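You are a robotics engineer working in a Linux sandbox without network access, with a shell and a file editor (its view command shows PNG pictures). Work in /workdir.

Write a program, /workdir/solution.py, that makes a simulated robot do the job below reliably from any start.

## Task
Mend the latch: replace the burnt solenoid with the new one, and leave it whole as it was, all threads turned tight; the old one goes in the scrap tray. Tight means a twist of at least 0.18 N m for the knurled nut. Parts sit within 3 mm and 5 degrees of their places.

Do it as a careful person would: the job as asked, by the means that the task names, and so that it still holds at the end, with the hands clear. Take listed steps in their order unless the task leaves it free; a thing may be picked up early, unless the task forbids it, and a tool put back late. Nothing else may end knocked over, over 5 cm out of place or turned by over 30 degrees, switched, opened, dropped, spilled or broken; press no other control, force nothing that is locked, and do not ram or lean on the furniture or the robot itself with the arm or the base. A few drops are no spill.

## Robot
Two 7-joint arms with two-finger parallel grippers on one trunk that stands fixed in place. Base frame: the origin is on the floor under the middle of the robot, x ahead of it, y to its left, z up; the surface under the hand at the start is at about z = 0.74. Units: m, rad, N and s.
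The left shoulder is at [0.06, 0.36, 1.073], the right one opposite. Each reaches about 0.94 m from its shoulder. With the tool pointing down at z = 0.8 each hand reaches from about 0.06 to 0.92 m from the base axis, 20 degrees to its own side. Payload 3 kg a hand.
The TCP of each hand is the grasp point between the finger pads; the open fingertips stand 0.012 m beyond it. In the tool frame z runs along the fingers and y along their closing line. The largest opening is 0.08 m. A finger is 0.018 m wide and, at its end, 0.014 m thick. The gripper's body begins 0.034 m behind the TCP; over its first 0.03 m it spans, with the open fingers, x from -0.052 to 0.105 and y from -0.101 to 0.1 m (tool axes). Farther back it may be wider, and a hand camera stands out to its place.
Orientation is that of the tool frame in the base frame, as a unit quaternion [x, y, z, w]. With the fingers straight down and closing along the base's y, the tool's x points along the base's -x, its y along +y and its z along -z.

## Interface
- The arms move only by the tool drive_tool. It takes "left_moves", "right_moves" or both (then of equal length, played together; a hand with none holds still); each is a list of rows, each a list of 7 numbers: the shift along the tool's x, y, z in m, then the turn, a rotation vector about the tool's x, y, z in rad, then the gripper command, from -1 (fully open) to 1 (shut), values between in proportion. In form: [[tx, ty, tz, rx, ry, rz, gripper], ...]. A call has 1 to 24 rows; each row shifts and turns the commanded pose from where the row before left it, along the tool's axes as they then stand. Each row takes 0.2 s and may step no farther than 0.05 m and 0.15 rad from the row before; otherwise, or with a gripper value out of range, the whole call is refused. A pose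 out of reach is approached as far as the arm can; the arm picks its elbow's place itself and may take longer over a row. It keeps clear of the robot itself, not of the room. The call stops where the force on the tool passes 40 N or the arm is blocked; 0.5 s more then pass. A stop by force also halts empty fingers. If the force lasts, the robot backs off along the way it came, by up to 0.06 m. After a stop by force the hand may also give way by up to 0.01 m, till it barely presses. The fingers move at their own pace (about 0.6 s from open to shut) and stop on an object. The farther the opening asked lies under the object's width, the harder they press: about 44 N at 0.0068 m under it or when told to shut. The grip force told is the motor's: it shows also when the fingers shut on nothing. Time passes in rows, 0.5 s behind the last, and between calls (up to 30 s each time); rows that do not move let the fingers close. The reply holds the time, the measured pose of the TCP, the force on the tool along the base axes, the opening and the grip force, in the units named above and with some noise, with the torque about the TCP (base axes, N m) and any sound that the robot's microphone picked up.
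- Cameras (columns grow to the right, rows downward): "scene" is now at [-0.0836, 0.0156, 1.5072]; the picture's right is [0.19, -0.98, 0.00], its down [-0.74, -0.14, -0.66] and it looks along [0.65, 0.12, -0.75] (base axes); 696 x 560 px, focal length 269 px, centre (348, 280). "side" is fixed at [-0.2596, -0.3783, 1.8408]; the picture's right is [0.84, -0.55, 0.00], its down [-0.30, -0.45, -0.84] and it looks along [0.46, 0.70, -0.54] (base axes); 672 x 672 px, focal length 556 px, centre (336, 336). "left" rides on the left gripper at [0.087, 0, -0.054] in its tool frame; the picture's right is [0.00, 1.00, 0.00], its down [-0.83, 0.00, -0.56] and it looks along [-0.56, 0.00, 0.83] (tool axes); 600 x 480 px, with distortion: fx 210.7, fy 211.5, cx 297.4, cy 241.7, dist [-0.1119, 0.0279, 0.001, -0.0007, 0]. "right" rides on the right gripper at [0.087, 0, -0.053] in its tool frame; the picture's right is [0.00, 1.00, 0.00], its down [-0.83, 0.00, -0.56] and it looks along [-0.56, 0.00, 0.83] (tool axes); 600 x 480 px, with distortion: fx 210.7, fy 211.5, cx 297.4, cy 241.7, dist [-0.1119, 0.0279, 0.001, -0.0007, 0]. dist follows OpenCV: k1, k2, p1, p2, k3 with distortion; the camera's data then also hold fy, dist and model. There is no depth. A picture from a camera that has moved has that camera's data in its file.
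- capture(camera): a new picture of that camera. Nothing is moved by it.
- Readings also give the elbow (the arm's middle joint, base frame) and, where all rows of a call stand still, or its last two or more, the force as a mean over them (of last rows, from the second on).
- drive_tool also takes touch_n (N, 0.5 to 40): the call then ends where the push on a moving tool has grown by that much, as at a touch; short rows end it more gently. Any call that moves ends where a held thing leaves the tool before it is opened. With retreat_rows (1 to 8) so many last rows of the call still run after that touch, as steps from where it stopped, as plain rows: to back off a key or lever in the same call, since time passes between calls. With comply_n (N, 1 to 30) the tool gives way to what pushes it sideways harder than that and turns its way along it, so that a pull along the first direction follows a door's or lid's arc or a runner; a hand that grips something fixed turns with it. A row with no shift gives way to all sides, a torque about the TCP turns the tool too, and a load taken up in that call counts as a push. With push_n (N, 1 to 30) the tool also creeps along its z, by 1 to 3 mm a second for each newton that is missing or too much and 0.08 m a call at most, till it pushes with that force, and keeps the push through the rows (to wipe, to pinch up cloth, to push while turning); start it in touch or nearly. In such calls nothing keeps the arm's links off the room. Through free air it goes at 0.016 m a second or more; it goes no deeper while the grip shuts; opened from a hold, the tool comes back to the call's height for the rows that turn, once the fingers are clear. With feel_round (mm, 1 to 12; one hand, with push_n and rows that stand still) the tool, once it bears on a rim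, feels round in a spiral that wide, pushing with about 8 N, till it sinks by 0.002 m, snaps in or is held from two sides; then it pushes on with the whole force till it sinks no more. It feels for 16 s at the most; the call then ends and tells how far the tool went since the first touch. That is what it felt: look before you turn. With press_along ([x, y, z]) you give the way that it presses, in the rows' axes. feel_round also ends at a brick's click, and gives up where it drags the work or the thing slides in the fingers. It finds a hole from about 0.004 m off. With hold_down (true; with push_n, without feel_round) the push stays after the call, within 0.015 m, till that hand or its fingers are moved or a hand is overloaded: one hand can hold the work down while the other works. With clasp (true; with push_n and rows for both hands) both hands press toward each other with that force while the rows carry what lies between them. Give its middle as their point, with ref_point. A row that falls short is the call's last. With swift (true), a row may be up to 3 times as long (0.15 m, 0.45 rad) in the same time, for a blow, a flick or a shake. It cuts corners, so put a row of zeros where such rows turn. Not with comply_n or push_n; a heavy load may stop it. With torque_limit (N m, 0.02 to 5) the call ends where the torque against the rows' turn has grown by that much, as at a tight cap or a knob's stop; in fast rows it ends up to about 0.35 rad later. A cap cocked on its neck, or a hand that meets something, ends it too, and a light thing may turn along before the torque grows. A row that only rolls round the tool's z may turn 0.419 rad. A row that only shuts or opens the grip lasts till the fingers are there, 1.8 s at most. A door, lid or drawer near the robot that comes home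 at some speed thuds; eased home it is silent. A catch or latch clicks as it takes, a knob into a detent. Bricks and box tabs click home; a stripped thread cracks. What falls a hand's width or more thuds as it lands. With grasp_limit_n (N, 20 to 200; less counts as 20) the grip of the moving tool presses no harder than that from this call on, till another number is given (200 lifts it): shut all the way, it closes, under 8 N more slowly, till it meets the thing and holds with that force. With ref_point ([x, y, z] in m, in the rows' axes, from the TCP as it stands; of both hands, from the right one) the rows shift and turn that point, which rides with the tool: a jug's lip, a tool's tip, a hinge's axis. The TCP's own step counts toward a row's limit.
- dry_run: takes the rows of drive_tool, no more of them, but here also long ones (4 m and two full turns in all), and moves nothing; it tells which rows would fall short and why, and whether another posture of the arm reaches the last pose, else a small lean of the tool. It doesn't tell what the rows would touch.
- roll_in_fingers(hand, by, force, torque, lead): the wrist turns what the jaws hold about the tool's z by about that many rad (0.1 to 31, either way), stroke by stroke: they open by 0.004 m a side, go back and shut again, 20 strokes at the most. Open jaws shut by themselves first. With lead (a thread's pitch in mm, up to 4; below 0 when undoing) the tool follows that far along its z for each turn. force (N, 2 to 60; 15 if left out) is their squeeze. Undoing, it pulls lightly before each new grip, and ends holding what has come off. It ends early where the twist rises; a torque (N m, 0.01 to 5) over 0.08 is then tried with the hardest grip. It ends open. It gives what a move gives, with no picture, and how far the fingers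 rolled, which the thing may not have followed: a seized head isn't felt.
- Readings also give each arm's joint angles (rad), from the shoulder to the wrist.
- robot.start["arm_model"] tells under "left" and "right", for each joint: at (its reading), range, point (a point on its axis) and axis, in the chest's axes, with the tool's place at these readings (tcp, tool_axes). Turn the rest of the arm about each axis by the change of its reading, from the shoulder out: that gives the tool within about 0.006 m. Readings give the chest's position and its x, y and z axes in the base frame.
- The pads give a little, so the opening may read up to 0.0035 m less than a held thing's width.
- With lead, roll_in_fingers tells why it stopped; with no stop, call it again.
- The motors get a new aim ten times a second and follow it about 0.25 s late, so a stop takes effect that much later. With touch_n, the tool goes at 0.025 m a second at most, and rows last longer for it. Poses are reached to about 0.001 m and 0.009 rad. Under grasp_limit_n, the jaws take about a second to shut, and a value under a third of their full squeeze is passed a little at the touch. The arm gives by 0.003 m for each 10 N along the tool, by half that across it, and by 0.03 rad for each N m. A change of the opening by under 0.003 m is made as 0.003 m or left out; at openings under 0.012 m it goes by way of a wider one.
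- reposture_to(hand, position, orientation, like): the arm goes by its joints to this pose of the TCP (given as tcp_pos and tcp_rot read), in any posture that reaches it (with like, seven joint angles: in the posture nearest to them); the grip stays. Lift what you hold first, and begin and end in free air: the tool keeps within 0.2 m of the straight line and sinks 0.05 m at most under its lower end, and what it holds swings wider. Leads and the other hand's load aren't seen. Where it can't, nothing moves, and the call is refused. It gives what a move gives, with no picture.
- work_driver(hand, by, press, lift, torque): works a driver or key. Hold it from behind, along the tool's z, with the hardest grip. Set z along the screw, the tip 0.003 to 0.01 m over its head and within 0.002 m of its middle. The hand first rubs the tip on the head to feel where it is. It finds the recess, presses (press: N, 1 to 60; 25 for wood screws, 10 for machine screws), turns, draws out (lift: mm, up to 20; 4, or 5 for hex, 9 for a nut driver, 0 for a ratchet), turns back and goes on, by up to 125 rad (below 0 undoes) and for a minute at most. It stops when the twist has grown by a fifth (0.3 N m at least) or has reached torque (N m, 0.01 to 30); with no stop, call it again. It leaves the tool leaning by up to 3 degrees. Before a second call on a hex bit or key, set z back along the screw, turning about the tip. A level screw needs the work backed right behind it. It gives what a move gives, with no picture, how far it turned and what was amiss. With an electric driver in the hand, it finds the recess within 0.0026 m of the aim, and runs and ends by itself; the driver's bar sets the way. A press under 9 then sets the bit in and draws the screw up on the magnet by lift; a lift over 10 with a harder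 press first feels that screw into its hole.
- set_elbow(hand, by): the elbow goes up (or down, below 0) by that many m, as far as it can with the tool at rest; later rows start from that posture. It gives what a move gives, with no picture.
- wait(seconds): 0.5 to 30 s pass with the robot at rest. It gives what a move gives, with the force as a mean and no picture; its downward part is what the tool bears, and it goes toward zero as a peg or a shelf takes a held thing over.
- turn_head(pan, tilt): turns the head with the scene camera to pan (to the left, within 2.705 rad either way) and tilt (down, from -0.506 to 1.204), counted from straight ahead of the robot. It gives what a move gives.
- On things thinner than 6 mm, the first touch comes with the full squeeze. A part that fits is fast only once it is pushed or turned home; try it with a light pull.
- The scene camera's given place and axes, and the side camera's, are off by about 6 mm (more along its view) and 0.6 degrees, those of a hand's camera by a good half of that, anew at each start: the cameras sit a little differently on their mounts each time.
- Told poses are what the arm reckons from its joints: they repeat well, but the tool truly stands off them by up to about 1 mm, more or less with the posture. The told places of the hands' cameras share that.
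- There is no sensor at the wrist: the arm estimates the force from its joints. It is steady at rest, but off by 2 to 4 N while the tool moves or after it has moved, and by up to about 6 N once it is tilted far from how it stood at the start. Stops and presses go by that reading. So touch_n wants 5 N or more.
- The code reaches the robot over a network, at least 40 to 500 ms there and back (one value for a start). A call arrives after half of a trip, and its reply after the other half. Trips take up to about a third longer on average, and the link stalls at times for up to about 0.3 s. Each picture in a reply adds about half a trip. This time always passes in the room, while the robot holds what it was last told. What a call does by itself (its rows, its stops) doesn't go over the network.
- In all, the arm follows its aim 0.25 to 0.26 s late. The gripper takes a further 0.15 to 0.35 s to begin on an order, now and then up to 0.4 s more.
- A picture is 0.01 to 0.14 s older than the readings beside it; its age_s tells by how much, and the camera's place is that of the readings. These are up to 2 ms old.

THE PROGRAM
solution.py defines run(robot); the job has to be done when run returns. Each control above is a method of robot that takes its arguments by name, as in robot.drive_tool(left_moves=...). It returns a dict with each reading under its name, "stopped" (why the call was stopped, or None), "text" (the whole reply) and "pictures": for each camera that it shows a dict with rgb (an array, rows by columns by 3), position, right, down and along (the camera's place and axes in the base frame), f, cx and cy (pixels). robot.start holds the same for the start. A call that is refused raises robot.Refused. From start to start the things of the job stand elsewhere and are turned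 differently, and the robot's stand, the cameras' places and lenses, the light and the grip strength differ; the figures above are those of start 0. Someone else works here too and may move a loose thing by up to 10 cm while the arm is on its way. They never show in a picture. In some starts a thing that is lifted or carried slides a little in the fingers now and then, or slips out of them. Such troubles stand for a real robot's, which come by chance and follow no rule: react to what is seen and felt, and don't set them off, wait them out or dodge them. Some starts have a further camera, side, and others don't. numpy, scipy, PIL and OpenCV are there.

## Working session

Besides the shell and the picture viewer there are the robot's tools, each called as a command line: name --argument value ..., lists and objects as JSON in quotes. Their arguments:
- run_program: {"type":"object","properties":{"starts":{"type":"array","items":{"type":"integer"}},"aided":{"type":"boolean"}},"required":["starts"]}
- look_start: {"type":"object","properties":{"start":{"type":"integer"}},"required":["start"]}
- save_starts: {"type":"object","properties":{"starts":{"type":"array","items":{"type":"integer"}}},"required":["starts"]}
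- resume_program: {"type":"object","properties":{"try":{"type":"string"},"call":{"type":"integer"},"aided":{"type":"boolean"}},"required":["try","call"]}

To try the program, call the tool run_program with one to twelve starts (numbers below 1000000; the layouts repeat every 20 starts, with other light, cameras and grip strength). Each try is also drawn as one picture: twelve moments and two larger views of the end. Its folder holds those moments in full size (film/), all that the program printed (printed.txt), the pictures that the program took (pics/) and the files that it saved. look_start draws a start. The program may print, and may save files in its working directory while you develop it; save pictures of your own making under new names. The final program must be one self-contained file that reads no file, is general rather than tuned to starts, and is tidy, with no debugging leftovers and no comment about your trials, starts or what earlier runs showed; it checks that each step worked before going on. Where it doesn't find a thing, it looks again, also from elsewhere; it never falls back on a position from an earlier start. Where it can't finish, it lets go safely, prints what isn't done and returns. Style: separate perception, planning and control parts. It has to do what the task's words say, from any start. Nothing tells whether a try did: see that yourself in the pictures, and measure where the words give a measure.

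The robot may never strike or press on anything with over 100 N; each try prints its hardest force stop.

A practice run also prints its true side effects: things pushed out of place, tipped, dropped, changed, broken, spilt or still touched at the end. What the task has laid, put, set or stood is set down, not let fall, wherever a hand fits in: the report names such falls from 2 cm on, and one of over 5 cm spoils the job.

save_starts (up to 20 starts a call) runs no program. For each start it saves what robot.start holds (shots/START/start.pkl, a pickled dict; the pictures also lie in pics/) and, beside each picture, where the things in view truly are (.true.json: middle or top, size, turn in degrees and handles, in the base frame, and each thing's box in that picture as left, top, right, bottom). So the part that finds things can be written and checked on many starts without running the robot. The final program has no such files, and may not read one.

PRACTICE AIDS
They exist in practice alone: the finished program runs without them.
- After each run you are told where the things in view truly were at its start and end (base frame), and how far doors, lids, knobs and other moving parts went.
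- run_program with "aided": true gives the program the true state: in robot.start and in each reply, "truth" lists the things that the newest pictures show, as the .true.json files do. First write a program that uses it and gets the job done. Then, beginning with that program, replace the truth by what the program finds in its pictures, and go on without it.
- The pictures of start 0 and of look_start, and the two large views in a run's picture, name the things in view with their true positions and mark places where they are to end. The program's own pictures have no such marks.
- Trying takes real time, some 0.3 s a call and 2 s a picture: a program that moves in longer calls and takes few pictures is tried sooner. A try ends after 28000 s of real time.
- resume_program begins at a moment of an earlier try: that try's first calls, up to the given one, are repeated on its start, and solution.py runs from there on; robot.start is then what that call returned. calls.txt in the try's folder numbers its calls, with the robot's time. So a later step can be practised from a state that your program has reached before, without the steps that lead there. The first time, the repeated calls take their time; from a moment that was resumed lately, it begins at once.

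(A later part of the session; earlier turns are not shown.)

```bash
cd /workdir && sed -n 260,530p src/f_job.py
```

```text
                return False
        raise Trouble("the tray is nowhere to be seen")

    def still_there(self, part, view):
        """Whether a standing part is where it was found; if not, notes where the view shows it."""
        pose = self.where[part]
        seen = sight(view, part, pose, self.scene(part), self.bench)
        if seen is None:
            return colour_share(view, part, pose, self.scene(part)) > 0.5
        if not alike(seen, pose, 0.004):
            self.where[part] = seen
        return self.where[part] is pose

    def follow_slide(self):
        grasp = self.held
        grasp.offset = in_fingers(self.holder.look(), grasp.part, grasp.offset, self.scene(grasp.part))

    # Moving

    def passage(self, arm):
        """The points that move with a hand, what they must keep clear of, and how high over the table."""
        points = hand_points(arm.opening)
        if not self.held:
            return points, self.bodies(), 0.04
        part = self.held.part
        return np.vstack([points, apply(self.held.offset, block_points(part))]), self.bodies(), 0.04 if part is OLD else 0.01

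    def clear_over(self, arm, hand):
        """The lowest pose over a hand pose from which the hand is free to move."""
        return at_height(hand, clear_heights(hand[None], *self.passage(arm))[0])

    def retire(self, arm):
        """Takes a hand out of the way, and brings the arm back to its best posture."""
        rest = REST[arm.side]
        if apart(arm.aim, rest) < 0.01:
            return
        with suppress(FellShort):
            if self.bench:
                self.go(arm, rest)
            else:
                arm.reach(at_height(upright(arm.aim), rest[2, 3]), rest)
        if arm.strained or abs(arm.joints[0] - REST_POSTURE[0]) > 0.3:
            arm.take_posture(rest, REST_POSTURE)

    def travel(self, arm, goal, rest=0):
        for each in self.arms.values():
            if each is not arm or (arm.strained and not self.held):
                self.retire(each)
        if arm not in self.calibrated:
            self.calibrate(arm)
        self.go(arm, goal, rest)

    def go(self, arm, goal, rest=0):
        """Moves a hand over what lies on its way. A held part may slide and hang lower, so it is carried by touch."""
        speed, guard = (0.12, {"touch_n": BUMP}) if self.held else (0.24, {})
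        turn = wrist_turn(arm.side, arm.aim, goal, arm.wrist)
        arm.reach(*route(arm.aim, goal, turn, 0.8 * speed * ROW_TIME, *self.passage(arm)), speed=speed, rest=rest, **guard)
        self.check_grip()

    def check_grip(self):
        if self.held and not self.holder.holds(self.held.width):
            raise Trouble(f"the {self.held.part.name} has slipped out")

    # Taking and putting

    def fetch(self, part, side, goals):
        """Takes a part so that it can be brought to a goal; by way of the table where it lies badly."""
        for _ in range(5):
            self.locate(part)
            self.pick(part, side, goals if part is not NEW or self.plunger_known else [])
            if self.held.direct:
                return
            self.park()
        raise Trouble(f"the {part.name} cannot be taken the right way round")

    def pick(self, part, side, goals):
        """Grips a part where it was found and lifts it clear."""
        if part is NUT and part in self.seated:
            return self.unscrew()
        pose, surroundings = self.where[part], self.surroundings(part)
        proper = (part in self.seated or stands(pose)) and proper_grasp(part, pose, side, goals, surroundings)
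        grasp = proper or righting_grasp(part, pose, side, surroundings)
        if not grasp:
            raise Trouble(f"the fingers have no room at the {part.name}")
        arm = self.arms[grasp.side]
        arm.open(grasp.gap)
        self.travel(arm, standoff(grasp.hand_at(pose), part, pose), rest=1)
        if proper and part not in (OLD, *self.seated) and not self.still_there(part, arm.look()):
            raise Trouble(f"the {part.name} has been moved")
        self.grip(arm, grasp)
        self.lift_out()

    def grip(self, arm, grasp):
        part, pose = grasp.part, self.where[grasp.part]
        hand = grasp.hand_at(pose)
        self.failed.append(hand)
        arm.settle(standoff(hand, part, pose))
        if arm.approach(hand) and arm.miss(hand)[0] > 0.004:
            raise Trouble(f"the hand met something on its way to the {part.name}")
        arm.close()
        if not arm.holds(grasp.width):
            self.seated.discard(part)
            raise Trouble(f"the fingers did not close on the {part.name}")
        self.failed.pop()
        grasp.offset = np.linalg.inv(arm.aim) @ pose
        self.held = grasp

    def lift_out(self):
        self.seated.discard(self.held.part)
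        self.holder.reach(self.clear_over(self.holder, self.holder.aim), speed=0.025)
        self.check_grip()

    def park(self):
        self.set_down(parking_place(self.held, self.holder.aim, self.latch, self.clutter(), self.bench))

    def over_tray(self):
        """Brings the held solenoid over the tray; returns its place in there."""
        arm = self.holder
        for _ in range(4):
            place = handiest(self.held, tray_places(self.where[TRAY]), arm.aim, self.surroundings(TRAY))
            self.travel(arm, self.clear_over(arm, self.held.hand_at(place)), rest=1)
            if self.still_there(TRAY, arm.look()):
                return place
        raise Trouble("the tray is not where it was")

    def set_down(self, place):
        arm, part = self.holder, self.held.part
        hand = self.held.hand_at(place)
        self.travel(arm, self.clear_over(arm, hand))
        touched = arm.lower(hand[2, 3] - 0.02)
        self.check_grip()
        if not touched or arm.pose[2, 3] > hand[2, 3] + 0.018:
            raise Trouble(f"the {part.name} did not come to rest where it should")
        self.release(place)

    def release(self, place):
        arm, grasp = self.holder, self.held
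        self.where[grasp.part], self.held = place, None
        arm.open(grasp.gap)
        arm.reach(standoff(arm.aim, grasp.part, place), speed=0.1)

    def insert(self, seat, tolerance):
        """Lowers the held part to its seat, feeling for the way in if need be; returns whether it went all the way."""
        arm, grasp = self.holder, self.held
        stage = seat @ shift(x=-0.02) if grasp.part is NEW else seat      # keeps the plunger off the stud
        self.travel(arm, self.clear_over(arm, grasp.hand_at(stage)), rest=2)
        self.follow_slide()
        hand = grasp.hand_at(seat)
        if lean(hand) > 0.2:
            raise Trouble(f"the {grasp.part.name} has tipped in the fingers")
        above = at_height(hand, self.clear_over(arm, grasp.hand_at(stage))[2, 3])
        arm.reach(at_height(arm.aim, above[2, 3]), above, speed=0.025, rest=1, touch_n=BUMP)
        arm.settle(above)
        for press in (lambda: arm.lower(hand[2, 3] - 0.005), lambda: arm.lower(hand[2, 3] - 0.005, 12), arm.feel_in):
            press()
            self.check_grip()
            if arm.pose[2, 3] < hand[2, 3] + tolerance:
                return True
        return False

    # The nut

    def grip_nut(self, wrist, force=FULL_GRIP):
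        """Grips the nut on its stud anew, with the wrist wound to this angle."""
        arm = self.right
        hand = with_wrist("right", self.seat(NUT) @ shift(z=NUT_GRIP_Z), wrist)
        self.held = None
        arm.open(NUT.jaw_gap)
        arm.raise_elbow()
        if apart(arm.aim, hand) > 0.003 or arm.aim[2, 3] > hand[2, 3] + 0.008:
            self.travel(arm, standoff(hand, NUT, shift(z=THREAD) @ self.seat(NUT)))
            arm.settle(arm.aim)
            if arm.approach(hand):
                raise Trouble("the hand met something on its way to the nut")
        else:
            arm.reach(upright(hand, heading(arm.aim)), hand)
        arm.close(force)
        if not arm.holds(NUT.width):
            self.seated.discard(NUT)
            raise Trouble("the fingers did not close on the nut")
        self.held = Grasp(NUT, "right", shift(z=THREAD - NUT_GRIP_Z), NUT.width, NUT.jaw_gap, np.eye(4), True)

    def unscrew(self):
        for _ in range(MOST_STROKES):
            self.grip_nut(-STROKE / 2)
            self.right.twist(STROKE, 0.4)
            if self.right.comes_free():
                return self.lift_out()
        raise Trouble("the nut does not come off")

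    def catch_thread(self, wound):
        """Turns the held nut on its stud under a light push, till it no longer lifts off."""
        arm = self.right
        for _ in range(3):
            self.insert(wound @ shift(rz=heading(self.held.offset)), 0.0013)
            arm.move(at_height(arm.aim, arm.pose[2, 3] - 0.0025))
            arm.twist(-STROKE, 0.2, torque_limit=NUT_TORQUE)
            if not arm.comes_free():
                self.seated.add(NUT)
                self.where[NUT] = self.seat(NUT)
                return
        raise Trouble("the nut does not catch its thread")

    def run_down(self):
        for left in reversed(range(MOST_STROKES)):
            self.grip_nut(STROKE / 2, 30)
            _, stopped = self.right.twist(-STROKE, 0.4, torque_limit=0.2)
            if (stopped or not left) and self.comes_tight():
                return
        raise Trouble("the nut does not come tight")

    def comes_tight(self):
        """Turns the nut slowly; it is tight when it twice in a row meets the full twist almost at once."""
        firm = 0
        for _ in range(5):
            self.grip_nut(0.5)
            angle, stopped = self.right.twist(-1.0, 0.05, torque_limit=NUT_TORQUE)
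            firm = firm + 1 if angle < 0.3 else 0
            if firm == 2 or not stopped:
                break
        return firm == 2

    # Mishaps

    def attempt(self, step, tries=8):
        """Does a step, starting it over from a safe state when something goes wrong."""
        for left in reversed(range(tries)):
            try:
                return step()
            except Trouble as trouble:
                print(f"{trouble}; {'trying again' if left else 'giving up'}")
                self.let_go()
                if not left:
                    raise

    def let_go(self):
        """Puts down what is carried, or notes where it was lost, and raises the hands."""
        if self.held and self.held.part not in self.seated:
            arm = self.holder
            arm.pause()
            for _ in range(2):
                if self.held and arm.holds(self.held.width):
                    with suppress(Trouble):
                        arm.reach(shift(z=0.015) @ arm.aim, speed=0.025, rest=1)
                        self.follow_slide()
                        self.park()
            if self.held:
                if arm.holds(self.held.width):
                    arm.lower(TABLE)
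                self.where[self.held.part] = arm.pose @ self.held.offset
        self.held = None
        for arm in self.arms.values():
            if arm.pose[2, 3] < TABLE + 0.1:
                arm.open(min(max(arm.gap, arm.opening + 0.012), WIDEST))
                arm.move(at_height(arm.pose, TABLE + 0.11), speed=0.06)


def run(robot):
    job = Job(robot)
    steps = job.steps()
    for done, (_, step) in enumerate(steps):
        try:
            job.attempt(step)
        except (Trouble, robot.Refused) as trouble:
            if not isinstance(trouble, Trouble):
                job.let_go()
            print(f"Stopped: {trouble}. Not done: {'; '.join(name for name, _ in steps[done:])}.")
            return
    print("The latch is mended, and the burnt solenoid lies in the scrap tray.")
```

```bash
cd /workdir && cat src/c_see.py src/c_see2.py
```

```text
# ---------------------------------------------------------------------------
# Perception
# ---------------------------------------------------------------------------

# How each colour stands out, as weights on red, green and blue. Where two colours
# meet, the one listed first shows the edge.
CONTRAST = {"blue": (-0.6, -0.4, 1.0), "green": (-0.6, 1.0, -0.4), "red": (1.0, -0.5, -0.5),
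            "brass": (0.7, 0.3, -1.0), "black": (-0.3, -0.4, -0.3), "brown": (-0.2, -0.4, -0.4), "dark": (-0.4, -0.4, -0.2)}
VIVID = ("blue", "green", "red")


class View:
    """A picture with its camera. Colours are scaled so that the table is about (1, 1, 1)."""

    def __init__(self, picture, mount=np.eye(4), camera_to_hand=None, opening=0.08):
        self.told = camera_pose(picture)
        self.pose = self.told @ mount
        self.hand = None if camera_to_hand is None else self.told @ camera_to_hand
        self.hides = [] if self.hand is None else placed(hand_solids(opening), self.hand)
        self.focal = np.array([picture["f"], picture.get("fy", picture["f"])], float)
        self.centre = np.array([picture["cx"], picture["cy"]], float)
        self.dist = np.array(picture.get("dist", np.zeros(5)), float)
        image = np.asarray(picture["rgb"], np.float32)
        some = image[::4, ::4].reshape(-1, 3)
        pale = some[some.min(axis=1) >= np.median(some.min(axis=1))]
        self.image = image / np.maximum(np.median(pale, axis=0), 1.0)
        self.size = np.array(image.shape[1::-1])

    @property
    def eye(self):
        return self.pose[:3, 3]

    def pixels(self, points, pose=None):
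        """Where points show; those far off the axis or behind the camera go out of the picture."""
        local = apply(np.linalg.inv(self.pose if pose is None else pose), points)
        x, y = (local[..., k] / np.maximum(local[..., 2], 1e-4) for k in (0, 1))
        k1, k2, p1, p2, k3 = self.dist
        r = np.minimum(x * x + y * y, 6.0)
        gain = 1 + r * (k1 + r * (k2 + r * k3))
        bent = np.stack([x * gain + 2 * p1 * x * y + p2 * (r + 2 * x * x),
                         y * gain + 2 * p2 * x * y + p1 * (r + 2 * y * y)], axis=-1)
        return bent * self.focal + self.centre

    def shows(self, pixels, border=3):
        return np.all((pixels > border) & (pixels < self.size - 1 - border), axis=-1)

    def on_level(self, pixels, z):
        """The points at height z that pixels show; those above the horizon come to lie far away."""
        matrix = np.array([[self.focal[0], 0, self.centre[0]], [0, self.focal[1], self.centre[1]], [0, 0, 1]])
        flat = cv2.undistortPoints(np.array(pixels, float)[:, None], matrix, self.dist)[:, 0]
        rays = np.c_[flat, np.ones(len(flat))] @ self.pose[:3, :3].T
        return self.eye + rays * (z - self.eye[2]) / np.minimum(rays[:, 2:], -0.01)

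    def colours(self, pixels):
        """The picture's colours at an array of pixels."""
        where = np.moveaxis(pixels[..., ::-1], -1, 0)
        return np.stack([ndimage.map_coordinates(self.image[..., k], where, order=1, mode="nearest")
                         for k in range(3)], axis=-1)

    def first_hit(self, scene, points):
        """On the ray to each point: the first colour met, and the share of the way at which it is met."""
        scene = list(scene) + self.hides
        shares = [np.full(len(points), 1e9)]
        for solid, pose in scene:
            shares.append(solid.entry(apply(np.linalg.inv(pose), self.eye), (points - self.eye) @ pose[:3, :3]))
        names = np.array(["table"] + [solid.colour for solid, _ in scene])
        return names[np.argmin(shares, axis=0)], np.min(shares, axis=0)


def camera_pose(picture):
    pose = np.eye(4)
    pose[:3, :3] = Rotation.from_matrix(np.c_[picture["right"], picture["down"], picture["along"]]).as_matrix()
    pose[:3, 3] = picture["position"]
    return pose


def looks(colour, rgb):
    """Which of an array of table-scaled colours pass for the named one."""
    red, green, blue = np.moveaxis(rgb, -1, 0)
    light = rgb.max(axis=-1)
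    if colour == "blue":
        return (blue - red > 0.36 * light + 0.025) & (blue - green > 0.17 * light + 0.012)
    if colour == "green":
        return (green - red > 0.22 * light + 0.03) & (green - blue > 0.10 * light + 0.02)
    if colour == "red":
        return (red - green > 0.36 * light + 0.03) & (green - blue < 0.19 * (red - blue))
    if colour == "brown":
        return ((red - green > 0.08 * light + 0.003) & (red - green < 0.36 * light + 0.03) & (light < 0.65)
                & ~looks("brass", rgb))
    if colour == "brass":
        return (green - blue > 0.25 * light + 0.03) & (red > green)
    if colour == "black":
        return (light < 0.45) & (light - rgb.min(axis=-1) < 0.1)
    return (light > 0.42) & (light - rgb.min(axis=-1) < 0.2 * light)


def blobs(view, part, z=TABLE):
    """Rough poses (score, pose) for each patch of the part's colour that has its outline, best first."""
    corners = part.solids[0].corners
    mask = looks(part.colour, cv2.GaussianBlur(view.image, (0, 0), 0.8))
    contours, _ = cv2.findContours(mask.astype(np.uint8), cv2.RETR_LIST, cv2.CHAIN_APPROX_NONE)
    found = []
    for contour in contours:
        if cv2.contourArea(contour, oriented=True) > -12:
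            continue
        rim = np.concatenate([contour[:, 0] + step for step in ((0.5, 0), (-0.5, 0), (0, 0.5), (0, -0.5))])
        patch = cv2.convexHull(rim.astype(np.float32))
        area, middle = polygon_measures(patch)
        spot = view.on_level([middle], z + part.height / 2)[0]
        if cv2.contourArea(contour) < 0.4 * area:
            continue
        best = (0.0, None)
        for angle in np.arange(0, np.pi, np.pi / 24) if part.long else [0.0]:
            pose = shift(spot[0], spot[1], z, rz=angle)
            shape = cv2.convexHull(view.pixels(apply(pose, corners)).astype(np.float32))
            size, centre = polygon_measures(shape)
            if not 0.3 < area / max(size, 1e-6) < 3:
                break
            common = cv2.intersectConvexConvex(patch, (shape + middle - centre).astype(np.float32))[0]
            score = common / (area + size - common)
            if best[0] < score <= 1:
                pose[:2, 3] += (spot - view.on_level([centre], z + part.height / 2)[0])[:2]
                best = (score, pose)
        if best[1] is not None:
            found.append(best)
    return sorted(found, key=lambda pair: -pair[0])


def polygon_measures(polygon):
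    moments = cv2.moments(polygon)
    area = max(moments["m00"], 1e-9)
    return area, np.array([moments["m10"], moments["m01"]]) / area


def expected_edges(view, scene, around):
    """The scene's visible colour edges: points, pixels, normals in the picture, contrast along them."""
    points, along = [], []
    for solid, pose in scene:
        rim, directions = solid.outline(apply(np.linalg.inv(pose), view.eye))
        points.append(apply(pose, rim))
        along.append(directions @ pose[:3, :3].T)
    points, along = np.concatenate(points), np.concatenate(along)
    rays = points - view.eye
    reach = np.linalg.norm(rays, axis=1, keepdims=True)
    aside = np.cross(rays, along)
    aside *= 1.5 * reach / view.focal[0] / np.maximum(np.linalg.norm(aside, axis=1, keepdims=True), 1e-9)
    everything = list(scene) + list(around)
    ahead, behind = (view.first_hit(everything, points + sign * aside)[0] for sign in (1, -1))
    bare = view.first_hit(everything, points)[1] > 1 - 0.0004 / reach[:, 0]
    contrast = np.zeros((len(points), 3))
    for colour, weights in reversed(CONTRAST.items()):
        usable = (ahead != behind) & (((ahead != "hand") & (behind != "hand")) | (colour in VIVID))
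        contrast[usable & (ahead == colour)] = weights
        contrast[usable & (behind == colour)] = np.negative(weights)
    pixels = view.pixels(points)
    keep = bare & contrast.any(axis=1) & view.shows(pixels, 8)
    points, along, aside, pixels, contrast = (a[keep] for a in (points, along, aside, pixels, contrast))
    normals = (view.pixels(points + 1e-4 * along) - pixels)[:, ::-1] * (1, -1)
    normals *= np.sign(np.sum(normals * (view.pixels(points + aside) - pixels), axis=1, keepdims=True))
    return points, pixels, normals / np.maximum(np.linalg.norm(normals, axis=1, keepdims=True), 1e-12), contrast


def match_edges(view, scene, around, span):
    """Looks for each expected edge within span pixels: points, found pixels, normals, number expected."""
    points, pixels, normals, contrast = expected_edges(view, scene, around)
    steps = np.arange(-span - 2, span + 2.01, 0.5)
    tangents = normals[:, ::-1] * (1, -1)
    grid = (pixels[:, None, None] + steps[:, None, None] * normals[:, None, None]
            + np.array([-1.0, 0.0, 1.0])[:, None] * tangents[:, None, None])
    profile = np.einsum("nskc,nc->ns", view.colours(grid), contrast) / 3
    slope = 2 * ndimage.gaussian_filter1d(profile, 1.6, axis=1, order=1, mode="nearest")
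    peak = np.argmax((slope * (1 - 0.3 * (steps / span) ** 2))[:, 4:-4], axis=1) + 4
    rows = np.arange(len(peak))
    for _ in range(2):
        peak += np.argmax(np.stack([slope[rows, peak + k] for k in (-1, 0, 1)]), axis=0) - 1
    before, top, after = (slope[rows, peak + k] for k in (-1, 0, 1))
    offset = steps[peak] + 0.25 * (before - after) / np.minimum(before - 2 * top + after, -1e-9)
    good = (top > 0.02) & (top >= before) & (top >= after)
    return points[good], (pixels + offset[:, None] * normals)[good], normals[good], len(points)


@dataclass
class Fit:
    pose: np.ndarray
    mount: np.ndarray     # the correction of the camera's told pose
    support: float        # the share of the expected edges that the pictures show


def fit(views, scene, pose, slack, around=(), mount_slack=(0,) * 6, spans=(12, 6, 3, 2)):
    """Fits the pose of a scene, given in its own frame, to the edges in the views.

    slack and mount_slack tell how far the scene and the camera's mount may be off, along
    and about their own axes; the views are left with the corrected mount.
    """
    scale = np.array([*slack, *mount_slack], float)
    free = np.flatnonzero(scale)
    cameras = [view.pose for view in views]
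    state = np.zeros(12)

    def misses(state, matches):
        body, mount = pose @ shift(*state[:6]), shift(*state[6:])
        return np.concatenate([np.sum((view.pixels(apply(body, points), camera @ mount) - pixels) * normals, axis=1)
                               for view, camera, (points, pixels, normals) in zip(views, cameras, matches)])

    for span in spans:
        body = pose @ shift(*state[:6])
        matches, expected = [], 0
        for view in views:
            points, pixels, normals, count = match_edges(view, [(s, body @ p) for s, p in scene], around, span)
            matches.append((apply(np.linalg.inv(body), points), pixels, normals))
            expected += count
        miss = misses(state, matches)
        slopes = np.stack([(misses(state + 1e-3 * scale * np.eye(12)[k], matches) - miss) * 1e3 for k in free], 1)
        step = np.zeros(len(free))
        for tolerance in np.geomspace(span, max(0.15 * span, 0.5), 6):
            weighted = slopes.T / (1 + ((miss + slopes @ step) / tolerance) ** 2)
            step = -np.linalg.solve(weighted @ slopes + np.eye(len(free)), weighted @ miss + state[free] / scale[free])
        state[free] += step * scale[free]
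        for view, camera in zip(views, cameras):
            view.pose = camera @ shift(*state[6:])
    close = np.count_nonzero(abs(misses(state, matches)) < 1.2)
    return Fit(pose @ shift(*state[:6]), np.linalg.inv(views[0].told) @ views[0].pose, close / max(expected, 12))


class Bench:
    """What a picture from high up tells of the table: its outline, and what else stands on it."""

    CELL = 0.005

    def __init__(self, view, latch, known):
        xs = latch[0, 3] + np.arange(-0.3, 0.5, self.CELL)
        ys = latch[1, 3] + np.arange(-0.55, 0.45, self.CELL)
        points = np.array(box(xs, ys, (TABLE,)))
        shape = len(xs), len(ys)
        places = points[:, :2].reshape(*shape, 2)
        pixels = view.pixels(points)
        rgb = view.colours(pixels).reshape(*shape, 3)
        met = view.first_hit(known, points)[0].reshape(shape)
        seen = view.shows(pixels).reshape(shape) & (met != "hand")
        bare = seen & looks("table", rgb)
        other = seen & ~bare & ~ndimage.binary_dilation(seen & (met != "table"), iterations=4)

        printed = (other & ndimage.binary_fill_holes(bare | ~seen & (met == "hand"))
                   & (looks("green", rgb) | looks("black", rgb)) & (places[..., 0] > latch[0, 3] + 0.08))
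        self.leaflet = leaflet_body(view, places[ndimage.binary_opening(printed, np.ones((2, 2)))], xs[-1])

        steepness = np.hypot(*np.gradient(ndimage.gaussian_filter(np.log(rgb.mean(axis=-1) + 0.05), 0.7)))
        before = apply(np.linalg.inv(self.leaflet[1]), points)[:, 0].reshape(shape) < 0
        labels, _ = ndimage.label(bare & before & (steepness < 0.06))
        if not labels.any():
            raise Trouble("the table does not show")
        self.edges = ConvexHull(places[labels == np.argmax(np.bincount(labels[labels > 0]))]).equations

        inside = self.inset(points).reshape(shape) > 0.02
        labels, count = ndimage.label(ndimage.binary_opening(other & inside, iterations=2))
        heaps = [places[labels == k] for k in range(1, count + 1)]
        self.heaps = [(Solid("other", [(*p, z) for p in heap for z in (TABLE, TABLE + 0.06)], 1.0), np.eye(4))
                      for heap in heaps if len(heap) > 150]

    def inset(self, points):
        """How far points lie within the table's outline."""
        return -(points[..., :2] @ self.edges[:, :2].T + self.edges[:, 2]).max(axis=-1)

    def allows(self, view, pose):
        """Whether what a view seems to show at this pose is on the table, and not the leaflet's print."""
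        middle = apply(pose, [(0, 0, 0.012)])
        beyond = apply(np.linalg.inv(self.leaflet[1]), middle)[0, 0]
        return (self.inset(middle)[0] > -0.03 - max(beyond, 0) and beyond < 0.12
                and view.first_hit([self.leaflet], middle)[0][0] != "other")


def leaflet_body(view, marks, farthest):
    """The space taken by the leaflet, which leans back from the table; marks are where its print seems to lie."""
    best = (-1.0, shift(farthest, 0, TABLE), 1.0)
    for angle in np.radians(np.arange(-35, 35.1, 1.5)) if len(marks) > 20 else ():
        turn = shift(z=TABLE, rz=angle)
        depth, side = (marks @ turn[:2, :2]).T
        ends = np.percentile(side[depth < depth.min() + 0.12], (2, 98))
        depths = depth.min() + np.arange(-0.1, 0.005, 0.002)
        middle = ends.mean()
        lines = apply(turn, box(depths, middle + np.linspace(-0.15, 0.15, 31), (0,)))
        light = np.log(view.colours(view.pixels(lines)).mean(axis=-1) + 0.05).reshape(len(depths), -1)
        step = abs(np.median(light[2:] - light[:-2], axis=1))
        if step.max() > best[0]:
            foot = depths[np.argmax(step > 0.7 * step.max())]
            best = (step.max(), turn @ shift(foot, middle), max(0.26, np.ptp(ends) / 2 + 0.04))
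    _, pose, half = best
    return Solid("other", box((0.0, 1.0), (-half, half), (-0.005,)) + box((0.19, 1.0), (-half, half), (0.27,)), 9.0), pose


def depth_in(body, points):
    """How deep points lie in a placed solid; below zero, about how far they are from it."""
    solid, pose = body
    return -(apply(np.linalg.inv(pose), points) @ solid.planes[:, :3].T + solid.planes[:, 3]).max(axis=-1)


@cache
def skin(part, count=400):
    """Points spread evenly over a part's bare surface, their normals, and the solid that each lies on."""
    hulls = [ConvexHull(solid.corners) for solid in part.solids]
    faces = np.concatenate([hull.points[hull.simplices] for hull in hulls])
    areas = np.linalg.norm(np.cross(faces[:, 1] - faces[:, 0], faces[:, 2] - faces[:, 0]), axis=1)
    chosen = np.searchsorted(np.cumsum(areas) / areas.sum(), (np.arange(count) + 0.5) / count)
    points = np.einsum("nk,nkd->nd", np.random.default_rng(0).dirichlet(np.ones(3), count), faces[chosen])
    normals = np.concatenate([hull.equations[:, :3] for hull in hulls])[chosen]
    solids = np.concatenate([[k] * len(hull.simplices) for k, hull in enumerate(hulls)])[chosen]
    bare = np.all([depth_in(body, points + out * normals) < 0 for body in placed(part.solids, np.eye(4))
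                   for out in (0.001, 0.002, 0.003)], axis=0)
    return points[bare], normals[bare], solids[bare]


def colour_share(view, part, pose, around=()):
    """The share of the part's main colour that shows where it should, were the part at this pose."""
    points, normals, solids = skin(part)
    points = apply(pose, points)
    rays = view.eye - points
    facing = np.sum(rays * (normals @ pose[:3, :3].T), axis=1) > 0.4 * np.linalg.norm(rays, axis=1)
    pixels = view.pixels(points)
    seen = facing & (solids == 0) & view.shows(pixels) & (view.first_hit(around, points)[1] > 0.99)
    return float(looks(part.colour, view.colours(pixels[seen])).mean()) if seen.sum() > 8 else 0.0


def facing_like(part, pose, other):
    """The pose, or the same with the part's ends swapped: whichever points more like the other."""
    return pose if pose[:3, 0] @ other[:3, 0] >= 0 else part.turned(pose, rz=np.pi)


def candidates(view, part, bench):
    """Rough poses at which a part may stand on the table, best first."""
    return [pose for score, pose in blobs(view, part) if score > 0.4 and bench.allows(view, pose)]


def sight(view, part, guess, around, bench):
    """The pose of a part that stands upright in view, at the guess or elsewhere, or None."""
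    model = placed(part.solids, np.eye(4))
    best, found = 0.5, None
    for pose in [guess] + candidates(view, part, bench)[:3]:
        trial = fit([view], model, pose, (0.01, 0.01, 0, 0, 0, 0.2 * part.long), around)
        if trial.support > best and colour_share(view, part, trial.pose, around) > 0.3:
            best, found = trial.support + 0.05, facing_like(part, trial.pose, guess)
    return found


def in_fingers(view, part, offset, around):
    """A lifted part's pose in the hand's frame: the given one, unless it has plainly slid or tipped between the pads."""
    slack = (0.003 * part.long, 0.001, 0.006, 0, 0.1 * part.long, 0.01 * part.long)
    found = max((fit([view], placed(part.solids, offset), view.hand @ shift(z=-sunk), slack, around)
                 for sunk in np.arange(0, part.height, 0.008)), key=lambda trial: trial.support)
    slide = np.linalg.inv(view.hand) @ found.pose if found.support > 0.45 else np.eye(4)
    if lean(slide) < 0.075:
        along, _, up = part.middle(slide @ offset) - part.middle(offset)
        slide = shift(x=along * (abs(along) > 0.0025), z=up * (up < -0.002))
    return slide @ offset


def plunger_signs(view, pose):
    """How strongly a rod shows off the back and the front end of an upright solenoid."""
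    signs = []
    for end in (-1, 1):
        points = box(end * np.linspace(0.024, 0.031, 8), np.linspace(-0.005, 0.005, 21), (0.012,))
        points = apply(pose, points)
        light = view.colours(view.pixels(points)).mean(axis=-1).reshape(8, 21)
        bare = (view.first_hit(placed(NEW.solids, pose), points)[1] > 1).reshape(8, 21).all(axis=1)
        sides = np.stack([light[:, :2].mean(axis=1), light[:, -2:].mean(axis=1)])[..., None]
        ridge = np.maximum(np.maximum(light - sides.max(axis=0), sides.min(axis=0) - light), 0)
        signs.append(np.median(ridge[bare, 4:-4], axis=0).max() if bare.sum() >= 3 else 0.0)
    return signs


def plunger_ahead(views, pose):
    """An upright solenoid's pose with its x toward the plunger, or None where the views leave that open."""
    back, front = np.sum([plunger_signs(view, pose) for view in views], axis=0)
    if max(back, front) < max(0.12, 2.5 * min(back, front)):
        return None
    return pose if front > back else NEW.turned(pose, rz=np.pi)


def hole_sign(views, pose):
    """How plainly the stud's hole shows in the top of a cover at this pose; below zero if the face is blank."""
    sign = 0.0
    for view in views:
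        centre, ring = (looks("green", view.colours(view.pixels(apply(pose, drum(radius, *[COVER.height] * 2))))).mean()
                        for radius in (0.0015, 0.009))
        ray = view.eye - apply(pose, (0, 0, COVER.height))
        sign += max(ray @ pose[:3, 2], 0) / np.linalg.norm(ray) * (ring - centre - 0.3)
    return sign


def plate_sign(views, pose, around):
    """How plainly the steel plate shows on the underside of a new solenoid at this pose; below zero if the face is blue."""
    points = apply(pose, box(np.linspace(-0.011, 0.011, 5), (-0.005, 0, 0.005), (0.0005,)))
    sign = 0.04 * pose[2, 2]
    for view in views:
        rays, pixels = points - view.eye, view.pixels(points)
        facing = rays @ pose[:3, 2] / np.linalg.norm(rays, axis=1)
        seen = (facing > 0.25) & view.shows(pixels) & (view.first_hit(around, points)[1] > 0.99)
        red, _, blue = view.colours(pixels).T
        sign += np.mean(seen * facing * (0.3 - (blue - red) / (np.maximum(blue, red) + 0.01)))
    return sign


def rolls(part, pose):
    return [part.turned(pose, rx=quarters * np.pi / 2) for quarters in range(4)]


def squared(part, pose):
    """The pose, turned about the part's middle till a face of it is level."""
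    axis = np.argmax(abs(pose[2, :3]))
    turn, _ = Rotation.align_vectors((0, 0, np.sign(pose[2, axis])), pose[:3, axis])
    return shift(*part.middle(pose), *turn.as_rotvec()) @ shift(*-part.middle(pose)) @ pose


def levelled(part, pose):
    """The pose, laid exactly flat on the table if it is nearly so."""
    flat = squared(part, pose)
    above = part.lowest(flat) - TABLE
    return shift(z=-above) @ flat if abs(pose[2, :3]).max() > np.cos(0.17) and abs(above) < 0.003 else pose


def sits(part, pose, seat):
    """Whether a pose is that of the seat. The nut may stand anywhere on its stud."""
    *aside, above = part.middle(pose) - part.middle(seat)
    axis, askew, highest = (2, 0.15, 0.008) if part is NUT else (0, 0.08, 0.003)
    return (np.hypot(*aside) < 0.0025 and -0.003 < above < highest
            and abs(pose[:3, axis] @ seat[:3, axis]) > np.cos(askew))


def hidden_share(views, tray, points):
    """The share of some points of the tray that none of the views shows in its red."""
    red, green, _ = np.array([view.colours(view.pixels(apply(tray, points))) for view in views]).T
    return np.all(red - green < 0.3 * red, axis=1).mean()


def filled(view, tray):
    """Whether something of a solenoid's size hides the tray's floor."""
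    return hidden_share([view], tray, box(np.linspace(-0.04, 0.04, 21), np.linspace(-0.028, 0.028, 15), (0.02,))) > 0.06


def rim_is_bare(views, tray):
    rim = (box(np.linspace(-0.048, 0.048, 25), (-0.039, 0.039), (0.024,))
           + box((-0.052, 0.052), np.linspace(-0.035, 0.035, 19), (0.024,)))
    return hidden_share(views, tray, rim) < 0.03
```

```bash
cd /workdir && cat t35.py; cat t17.py; cat src/z_dev.py; cat src/x_stress.py; ls; ls runs 2>/dev/null | tail
```

```text
from dbg import *
S=pickle.load(open('runs/027_start104/studies.pkl','rb'))[-1]
body=lambda b:(Solid(b[0],b[1],1.0),b[2])
bench=Bench.__new__(Bench); bench.edges=S['edges']; bench.leaflet=body(S['leaflet'][0]); bench.heaps=[body(b) for b in S['heaps']]
latch=pp([498,1,740],[0,0,90]); others=[(block(COVER),pp([461,-180,740],[0,0,95])),(block(NUT),pp([630,-362,740],[0,0,0])),(block(TRAY),pp([508,159,740],[0,0,-6]))]+bench.heaps
pose=pp([577.5,-144.8,752],[-90,0,21.9]); sur=Surroundings(placed(LATCH_BLOCKS,latch)+others,bench.leaflet,[])
print(ps(bench.leaflet[1]))
for k in range(4):
    g=righting_grasp(NEW,pose,'right',sur); h=g.hand_at(pose); print(g.side,ps(h),g.width,'merit',sur.merit(h,g.gap),'tips',tips_needed(NEW,g.rest))
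    pose=parking_place(g,h,latch,others,bench); print('  park',ps(pose))
    if not tips_needed(NEW,g.rest): break
from t12 import *
import re
def report(id,part,S,centre,t):
    t0=time.time(); P=S.find(np.array(centre))
    if P is None: print(id,'NONE'); return
    print(id,part.name[:5],f'tilt {np.degrees(lean(P)):.1f} true {t["tilt"]} d',np.round((part.middle(P)-t['centre'])*1e3,1),'low %.1f'%(1e3*(part.lowest(P)-TABLE)),'%.1fs'%(time.time()-t0),'sup %.2f'%S.fitted(P).support)
for c,bench in allcases():
    t=c['truth'][c['part']]; report(c['id'],c['P'],Study(c['views'],c['P'],scene_of(c),bench),np.array(t['centre'])+[0.03,0.02,0],t)
L=loadlog('021',6); mount=pp([0.6,0.5,1.9],[0.2,-0.5,0.7]); latch=pp([447.9,-48.1,740.2],[0,0,89.4]); ns=[]
bench=B(np.array([[1,0,-1.0],[-1,0,0.2],[0,1,-0.4],[0,-1,-0.6]]),shift(0.8,0,TABLE))
for l in open('runs/021_start6/log.txt'):
    m=re.match(r'#(\d+) capture',l)
    if m: ns.append(int(m[1]))
    m=re.match(r'\s+find (new solenoid|cover|nut)',l)
    if m and ns[-1] in (124,146,166,640,648,674,827):
        part=PARTS[m[1]]; views=[logview(L,n,mount) for n in ns[-4:]]; t=views[0].truth[{NEW:'solenoid',COVER:'latch cover',NUT:'knurled nut'}[part]]
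        report(ns[-1],part,Study(views,part,placed((*LATCH_BASE,LATCH_RIM),latch),bench),t['centre'],t)


# ---- development tail: logging only
import warnings; warnings.filterwarnings('ignore','Gimbal')
import pickle as _pk, time as _time, traceback as _tb
_LOG = []; _STUDIES = []
def _ps(P): return None if P is None else str(np.round(P[:3,3]*1000,1).tolist())+str(np.round(np.degrees(Rotation.from_matrix(P[:3,:3]).as_euler('xyz')),1).tolist())
class _Proxy:
    def __init__(s, robot):
        s.r=robot; s.start=robot.start; s.Refused=robot.Refused; s.t=0; s.n=0; s.pics=0; s.f=open('log.txt','w'); s.truth=None
    def say(s,*a): s.f.write(' '.join(str(x) for x in a)+'\n'); s.f.flush()
    def __getattr__(s, name):
        def call(**k):
            r=getattr(s.r,name)(**k); s.n+=1
            e={kk:v for kk,v in r.items() if kk!='pictures'}
            e['pictures']={c:{**{kk:v for kk,v in p.items() if kk!='rgb'},'png':cv2.imencode('.png',np.ascontiguousarray(p['rgb']))[1]} for c,p in (r.get('pictures') or {}).items()}
            _LOG.append((name,k,e))
            side='left' if 'left_moves' in k or k.get('hand')=='left' else 'right'
            if 't' in r:
                s.t=r['t']; rows=k.get(side+'_moves')
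                snd=[f'{kk}:{v}' for kk,v in r.items() if 'sound' in kk or 'hear' in kk]
                Rm=Rotation.from_quat(r[side+'_tcp_rot']).as_matrix()*TOOL_SIGNS
                s.say(f'#{s.n} t{s.t} {name[:5]} {side[0]}',len(rows) if rows else '',{kk:v for kk,v in k.items() if 'moves' not in kk} or '',r[side+'_tcp_pos'],np.round(np.degrees(Rotation.from_matrix(Rm).as_euler('xyz')),1).tolist(),'F',r[side+'_ft_force'],'Tz',r[side+'_ft_torque'][2],'o',r[side+'_opening'],r[side+'_finger_force'],r.get('fingers rolled',''),*snd,(r['stopped'] or '')[:150])
            else: s.say(f'#{s.n} capture',k['camera'])
            if r.get('truth'):
                tr={x['name'][:7]:(x['centre'],x['yaw'],x['tilt']) for x in r['truth'] if 'centre' in x and x['name'] not in('orange t-shirt',)}
                new={n:v for n,v in tr.items() if (s.truth or {}).get(n)!=v}
                s.truth={**(s.truth or {}),**tr}
                if new: s.say('      TRUTH',new)
            return r
        return call
def _instrument(say):
    g=globals()
    def wrap(name,fmt):
        f=g[name]
        def w(*a,**k):
            r=f(*a,**k); t=fmt(a,k,r)
            if t!='': say('    ',name,t)
            return r
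        g[name]=w
    wrap('fit',lambda a,k,r:'' if a[3][3] else f'{a[1][0][0].colour} {_ps(a[2])} -> {_ps(r.pose)} sup {r.support:.2f}'+(f' mount {_ps(r.mount)}' if len(a[0])>1 else ''))
    wrap('in_fingers',lambda a,k,r:'same' if np.allclose(r,a[2]) else f'SLID {_ps(a[2])} -> {_ps(r)}')
    wrap('plunger_signs',lambda a,k,r:np.round(r,3).tolist())
    wrap('colour_share',lambda a,k,r:f'{a[1].name} {r:.2f}')
    wrap('sits',lambda a,k,r:r)
    wrap('filled',lambda a,k,r:r)
    for n in ('proper_grasp','righting_grasp'): wrap(n,lambda a,k,r:r and f'{r.side} {_ps(r.offset)} w{r.width} g{r.gap} {r.direct} rest {_ps(r.rest)}')
    def mwrap(cls,name,fmt):
        f=getattr(cls,name)
        def w(*a,**k):
            r=f(*a,**k); say('    ',name,fmt(a,k,r)); return r
        setattr(cls,name,w)
    _look=Arm.look
    def look(s):
        v=_look(s); v.n=len(_LOG); v.mount=s.mount; return v
    Arm.look=look
    def rec(a,k,r):
        S=a[0]; plain=lambda bs:[(s.colour,s.corners,p) for s,p in bs]
        _STUDIES.append(dict(part=S.part.name,ns=[v.n for v in S.views],mount=S.views[0].mount,around=plain(S.around),edges=S.bench.edges,leaflet=plain([S.bench.leaflet]),heaps=plain(S.bench.heaps),centre=a[1],result=r))
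        return f'{S.part.name} {_ps(r)}'
    mwrap(Study,'find',rec)
    mwrap(Study,'fitted',lambda a,k,r:f'{_ps(a[1])} -> {_ps(r.pose)} sup {r.support:.2f}')
    mwrap(Study,'rough_pose',lambda a,k,r:f'{np.round(a[1],3)} {r[1]:.2f}')
    mwrap(Study,'spots',lambda a,k,r:np.round(r[:4],3).tolist())
    mwrap(Arm,'feel_height',lambda a,k,r:round(r,4))
    mwrap(Arm,'twist',lambda a,k,r:f'{r[0]:.2f} {r[1]} j3 {a[0].joints[2]}')
    wrap('parking_place',lambda a,k,r:_ps(r))
    for n in ('survey','take_off','scrap_old','install','refit_nut','withdraw','locate','pick','insert','set_down','let_go','catch_thread','run_down','comes_tight','unscrew','find_pocket','calibrate','look_in_tray','over_tray'):
        def mk(n,f):
            def w(self,*a,**k):
                say('>>',n,*[x.name for x in a if isinstance(x,Part)])
                try: return f(self,*a,**k)
                except Trouble as e: say('!!',n,e); raise
            return w
        setattr(Job,n,mk(n,getattr(Job,n)))
_run=run
def run(robot):
    p=_Proxy(robot); _instrument(p.say)
    try: _run(p)
    except Exception: import sys; sys.stdout.write(_tb.format_exc()[-1500:])
    finally: _pk.dump((robot.start,_LOG),open('log.pkl','wb')); _pk.dump(_STUDIES,open('studies.pkl','wb'))

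# ---- development tail: drops things on purpose to exercise the recovery
HARSH=0.15
_rng=np.random.default_rng(); _budget={NUT:2,COVER:2,OLD:1,NEW:2}
_go=Job.go
def _dropping(self,arm,goal,rest=0):
    g=self.held
    if g and _budget[g.part]>0 and apart(arm.aim,goal)>0.03 and lean(arm.aim)<0.1 and _rng.random()<0.65:
        hands=route(arm.aim,goal,wrist_turn(arm.side,arm.aim,goal,arm.wrist),0.008,*self.passage(arm))
        loc=np.array([apply(np.linalg.inv(self.latch),g.part.middle(h@g.offset)) for h in hands])
        w=1.0*((abs(loc[:,0])<0.1+g.part.length/3)&(abs(loc[:,1])<0.055))
        if w.any():
            _budget[g.part]-=1
            w=w+0.1; k=_rng.choice(len(hands),p=w/w.sum())
            arm.reach(*hands[:k+1],speed=0.06)
            if _rng.random()<HARSH:
                arm.reach(shift(z=0.03)@arm.aim); arm.reach(arm.aim@shift(rx=_rng.normal(0,0.2),ry=_rng.normal(0,0.2)))
            self.robot.say('INJECT',g.part.name,np.round(loc[k]*1000))
            arm.open(min(g.width+0.008,0.08)); arm.close(); arm.look()
            self.check_grip()
    return _go(self,arm,goal,rest)
Job.go=_dropping
_print=print
def print(*a): _print(*[str(x)[:70] for x in a]) if 'slipped out' not in str(a) and 'left the' not in str(a) else None
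ba0.py
body.py
build.sh
cases.py
core.py
ctx.sh
dbg.py
ed.py
fit0.py
jr.py
lib0.py
lv.py
mont.py
pics
plg.py
replay.py
runs
shots
show.sh
solution.py
src
src_v1
start0
sumins.py
t1.py
t10.py
t11.py
t12.py
t13.py
t14.py
t15.py
t16.py
t17.py
t18.py
t19.py
t2.py
t20.py
t21.py
t3.py
t30.py
t31.py
t32.py
t33.py
t34.py
t35.py
t36.py
t37.py
t38.py
t39.py
t4.py
t5.py
t6.py
t7.py
t8.py
t9.py
tmp
v.py
027_start110
027_start111
028_start112
028_start113
028_start114
028_start115
028_start116
028_start117
028_start118
028_start119
```

```bash
cd /workdir && cat t39.py; cat dbg.py; cat lv.py; grep -n "find \|rough_pose\|fitted\|spots" runs/028_start112/log.txt | tail -20
```

```text
from t38 import *
import core
og=core.grips
for extra in (None,0.007,0.005):
    core.grips=(lambda part:[(f,w,w+extra,d) for f,w,g,d in og(part)]) if extra else og
    print('==',extra)
    for nm,P in (('025_start16',pp([402.02,78.72,752.5],[-57.98,-90,0])),('024_start7',pp([514.64,207.25,752.5],[-90,0,-73.31])),('025_start9',pp([441.9,108.83,752.5],[-90,0,38.25])),('024_start11',pp([394.39,107.42,752.5],[90,0,-176.59]))):
        trial(nm,NUT,NUT.turned(P,rz=np.arctan2(P[2,1],P[2,0])),1)
from core import *
import pickle
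def draw(view,scene,around=(),span=3,sc=2,crop=None,gain=150):
    im=np.clip(255*(np.clip(view.image*gain/255,0,1))**0.75,0,255).astype(np.uint8)[:,:,::-1]
    im=cv2.resize(im,None,fx=sc,fy=sc,interpolation=cv2.INTER_CUBIC)
    P=lambda p:tuple(np.round((np.array(p)+0.5)*sc*16-8).astype(int).tolist())
    for s,pose in view.hides:
        pts,_=Solid('x',s.corners,0.002).outline(apply(np.linalg.inv(pose),view.eye))
        for p in view.pixels(apply(pose,pts)): cv2.circle(im,P(p),8,(255,128,0),-1,cv2.LINE_AA,4)
    if scene:
        pts,px,n,c=expected_edges(view,scene,around)
        for p in px: cv2.circle(im,P(p),12,(0,255,255),-1,cv2.LINE_AA,4)
        pts,px,n,c=match_edges(view,scene,around,span)
        for p in px: cv2.circle(im,P(p),10,(255,0,255),-1,cv2.LINE_AA,4)
    if crop: im=im[crop[1]*sc:crop[3]*sc,crop[0]*sc:crop[2]*sc]
    return np.ascontiguousarray(im)
def sheet(ims,cols,path='tmp/a.png'):
    ims=list(ims)
    while len(ims)%cols: ims.append(ims[0]*0)
    cv2.imwrite(path,np.vstack([np.hstack(ims[i:i+cols]) for i in range(0,len(ims),cols)]))
def old(path,opening=0.08,mount=None):
    p=pickle.load(open(path,'rb'));T=np.eye(4);T[:3,:3]=p['R'];T[:3,3]=p['tcp']
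    v=View(p,placed(hand_solids(opening),T));v.tool=T;v.truth={x['name']:x for x in (p['truth'] or []) if 'centre' in x}
    if mount is not None: v.pose=v.told@mount
    return v
def ps(P): return str(np.round(P[:3,3]*1000,2))+' '+str(np.round(np.degrees(Rotation.from_matrix(P[:3,:3]).as_euler('xyz')),2))
def load(run,s): return pickle.load(open(f'runs/{run}_start{s}/data.pkl','rb'))
def mk(d,mount=np.eye(4)):
    v=View(d['pic'],mount,d['c2h'],d['opening']);v.truth={x['name']:x for x in (d.get('truth') or []) if 'centre' in x};return v
def true_pose(T,z=None):
    c=np.array(T['centre'],float);a=np.radians(T['yaw'])
    if 'solenoid' in T['name']: c[:2]+=0.006*np.array([np.cos(a),np.sin(a)]);a+=np.pi
    return shift(c[0],c[1],T['foot_top_z'][0] if z is None else z,rz=a)
def draw_bench(v,B,truth=None):
    im=draw(v,[],sc=1)
    xs,ys=np.meshgrid(np.arange(0.1,1.1,0.003),np.arange(-0.7,0.6,0.003));pts=np.stack([xs.ravel(),ys.ravel(),xs.ravel()*0+TABLE+0.001],1)
    def dots(m,c):
        px=v.pixels(pts[m]);px=px[v.shows(px)].round().astype(int);im[px[:,1],px[:,0]]=c
    dots(abs(B.inset(pts))<0.0015,(0,255,255));dots(abs(depth_in(B.leaflet,pts))<0.0015,(255,0,255))
    for h in B.heaps: dots(abs(depth_in(h,pts+[0,0,0.02]))<0.0015,(0,255,0))
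    return im
def loadlog(run,s):
    return pickle.load(open(f'runs/{run}_start{s}/log.pkl','rb'))
def logview(L,n,mount=np.eye(4)):
    start,log=L; name,k,e=log[n-1]; cam=k['camera']; p=dict(e['pictures'][cam]); p['rgb']=cv2.imdecode(p['png'],1)
    if cam=='scene': return View(p)
    class R: pass
    R.start=start; a=Arm(R,cam)
    op=[x[2][cam+'_opening'] for x in log[:n] if cam+'_opening' in x[2]][-1]
    v=View(p,mount,a.camera_to_hand,op); v.truth={x['name']:x for x in (e.get('truth') or []) if 'centre' in x}; return v
def pp(xyz,rpy): 
    P=shift(*(np.array(xyz)/1000)); P[:3,:3]=Rotation.from_euler('xyz',rpy,degrees=True).as_matrix(); return P
# lv.py run start from_call to_call [v]   compact log; v: also moves with joints
import sys,re,pickle,numpy as np
run,s,a,b=sys.argv[1],sys.argv[2],int(sys.argv[3]),int(sys.argv[4]); v=sys.argv[5] if len(sys.argv)>5 else ''
J=pickle.load(open(f'runs/{run}_start{s}/log.pkl','rb'))[1] if 'j' in v else None
n=0
for l in open(f'runs/{run}_start{s}/log.txt'):
    l=l.rstrip()
    m=re.match(r'#(\d+)',l)
    if m: n=int(m.group(1))
    if not a<=n<=b: continue
    if m:
        if 'capture' in l: continue
        why=re.search(r'stopped in row.*',l); w=''
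        if why:
            t=why.group(0); w='TOUCH' if 'changed' in t else 'FORCE' if 'passed its' in t else 'SLIP' if 'left the tool' in t else 'TORQUE' if 'torque grew' in t else t[:70]
        if not v and not w and 'grasp_limit' not in l: continue
        l=re.sub(r'stopped in row.*','',l); l=re.sub(r' t[\d.]+','',l,count=1); l=l.replace('drive ','').replace(', ',',')
        if 'f' not in v: l=re.sub(r'F \[.*\] Tz [-0-9.]*','',l)
        l=re.sub(r"\{'touch_n': ([\d.]+)\}",r'T\1',l); l=re.sub(r"\{'grasp_limit_n': (\d+)\}",r'G',l); l=re.sub(r"\{'hand.*?\}",'',l)
        if J:
            e=J[n-1]; side='left' if 'left_moves' in e[1] or e[1].get('hand')=='left' else 'right'
            l+=' '+str(np.round(e[2][side+'_joint angles'],1).tolist()).replace(', ',',')+' '+' '.join(f'{k}:{x}' for k,x in e[2].items() if 'reach' in k or 'short' in k)[:110]
        print(re.sub(' +',' ',l+' '+w)); continue
    k=l.split()[0] if l.split() else ''
    if k in('fitted','rough_pose','spots','fit','colour_share','plunger_signs','twist') and 'p' not in v: continue
    if k=='sits' or (k=='>>' and not v and l.split()[1] not in ('pick','insert','set_down','over_tray')): continue
    if k=='!!' and l.split()[1] not in('take_off','scrap_old','install','refit_nut','survey','find_pocket','withdraw'): continue
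    if k=='TRUTH' and not v: continue
    print(re.sub(' +',' ',l.replace(', ',',').replace('.0,',',').replace('.0]',']'))[:150])
2698:     fitted [523.2, 168.9, 760.5][90.0, 0.0, -84.4] -> [516.5, 163.2, 752.1][72.3, -3.1, -89.7] sup 0.22
2699:     fitted [522.0, 170.1, 765.3][117.2, -29.3, -91.6] -> [521.3, 170.5, 766.4][112.2, -27.8, -90.0] sup 0.08
2700:     rough_pose [0.439 0.091 0.75 ] 0.00
2701:     fitted [406.7, 74.0, 744.4][180.0, 0.0, -21.9] -> [406.1, 73.0, 744.7][178.8, -0.1, -22.7] sup 0.08
2702:     fitted [407.8, 66.6, 741.8][-145.4, 18.4, -16.1] -> [407.4, 71.6, 744.9][-147.6, 19.0, -19.8] sup 0.65
2703:     find burnt solenoid None
2712:     spots [[0.489, 0.021, 0.75], [0.399, 0.006, 0.77], [0.494, 0.091, 0.75], [0.519, 0.041, 0.8]]
2713:     rough_pose [0.489 0.021 0.75 ] -0.06
2714:     fitted [497.4, 22.7, 763.6][-180.0, 0.0, 100.6] -> [496.4, 20.7, 764.3][178.4, -0.3, 102.8] sup 0.78
2715:     fitted [497.5, 22.7, 763.6][-179.7, 0.1, 100.6] -> [496.4, 20.7, 764.3][178.4, -0.3, 102.8] sup 0.78
2716:     rough_pose [0.399 0.006 0.77 ] 0.00
2717:     fitted [400.5, 17.3, 728.8][0.0, 0.0, -101.4] -> [400.5, 17.3, 728.8][0.0, 0.0, -101.4] sup 0.00
2718:     fitted [403.3, 18.9, 729.2][12.0, 10.1, -100.4] -> [403.3, 18.9, 729.2][12.0, 10.1, -100.4] sup 0.00
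2719:     rough_pose [0.494 0.091 0.75 ] -1.00
2720:     fitted [482.1, 125.6, 766.5][180.0, 0.0, 177.9] -> [481.7, 119.5, 775.3][176.2, -6.0, 179.3] sup 0.16
2721:     fitted [482.1, 121.2, 765.7][158.3, -1.1, 178.1] -> [489.9, 120.5, 762.6][152.1, 9.0, 171.2] sup 0.13
2722:     rough_pose [0.519 0.041 0.8  ] -0.54
2723:     fitted [503.5, 24.5, 774.1][180.0, 0.0, 114.7] -> [499.1, 24.6, 774.0][171.6, -3.1, 102.1] sup 0.42
2724:     fitted [500.2, 27.2, 773.4][170.9, 18.5, 113.2] -> [499.1, 20.1, 768.5][163.3, 28.6, 113.1] sup 0.29
2725:     find burnt solenoid None
```

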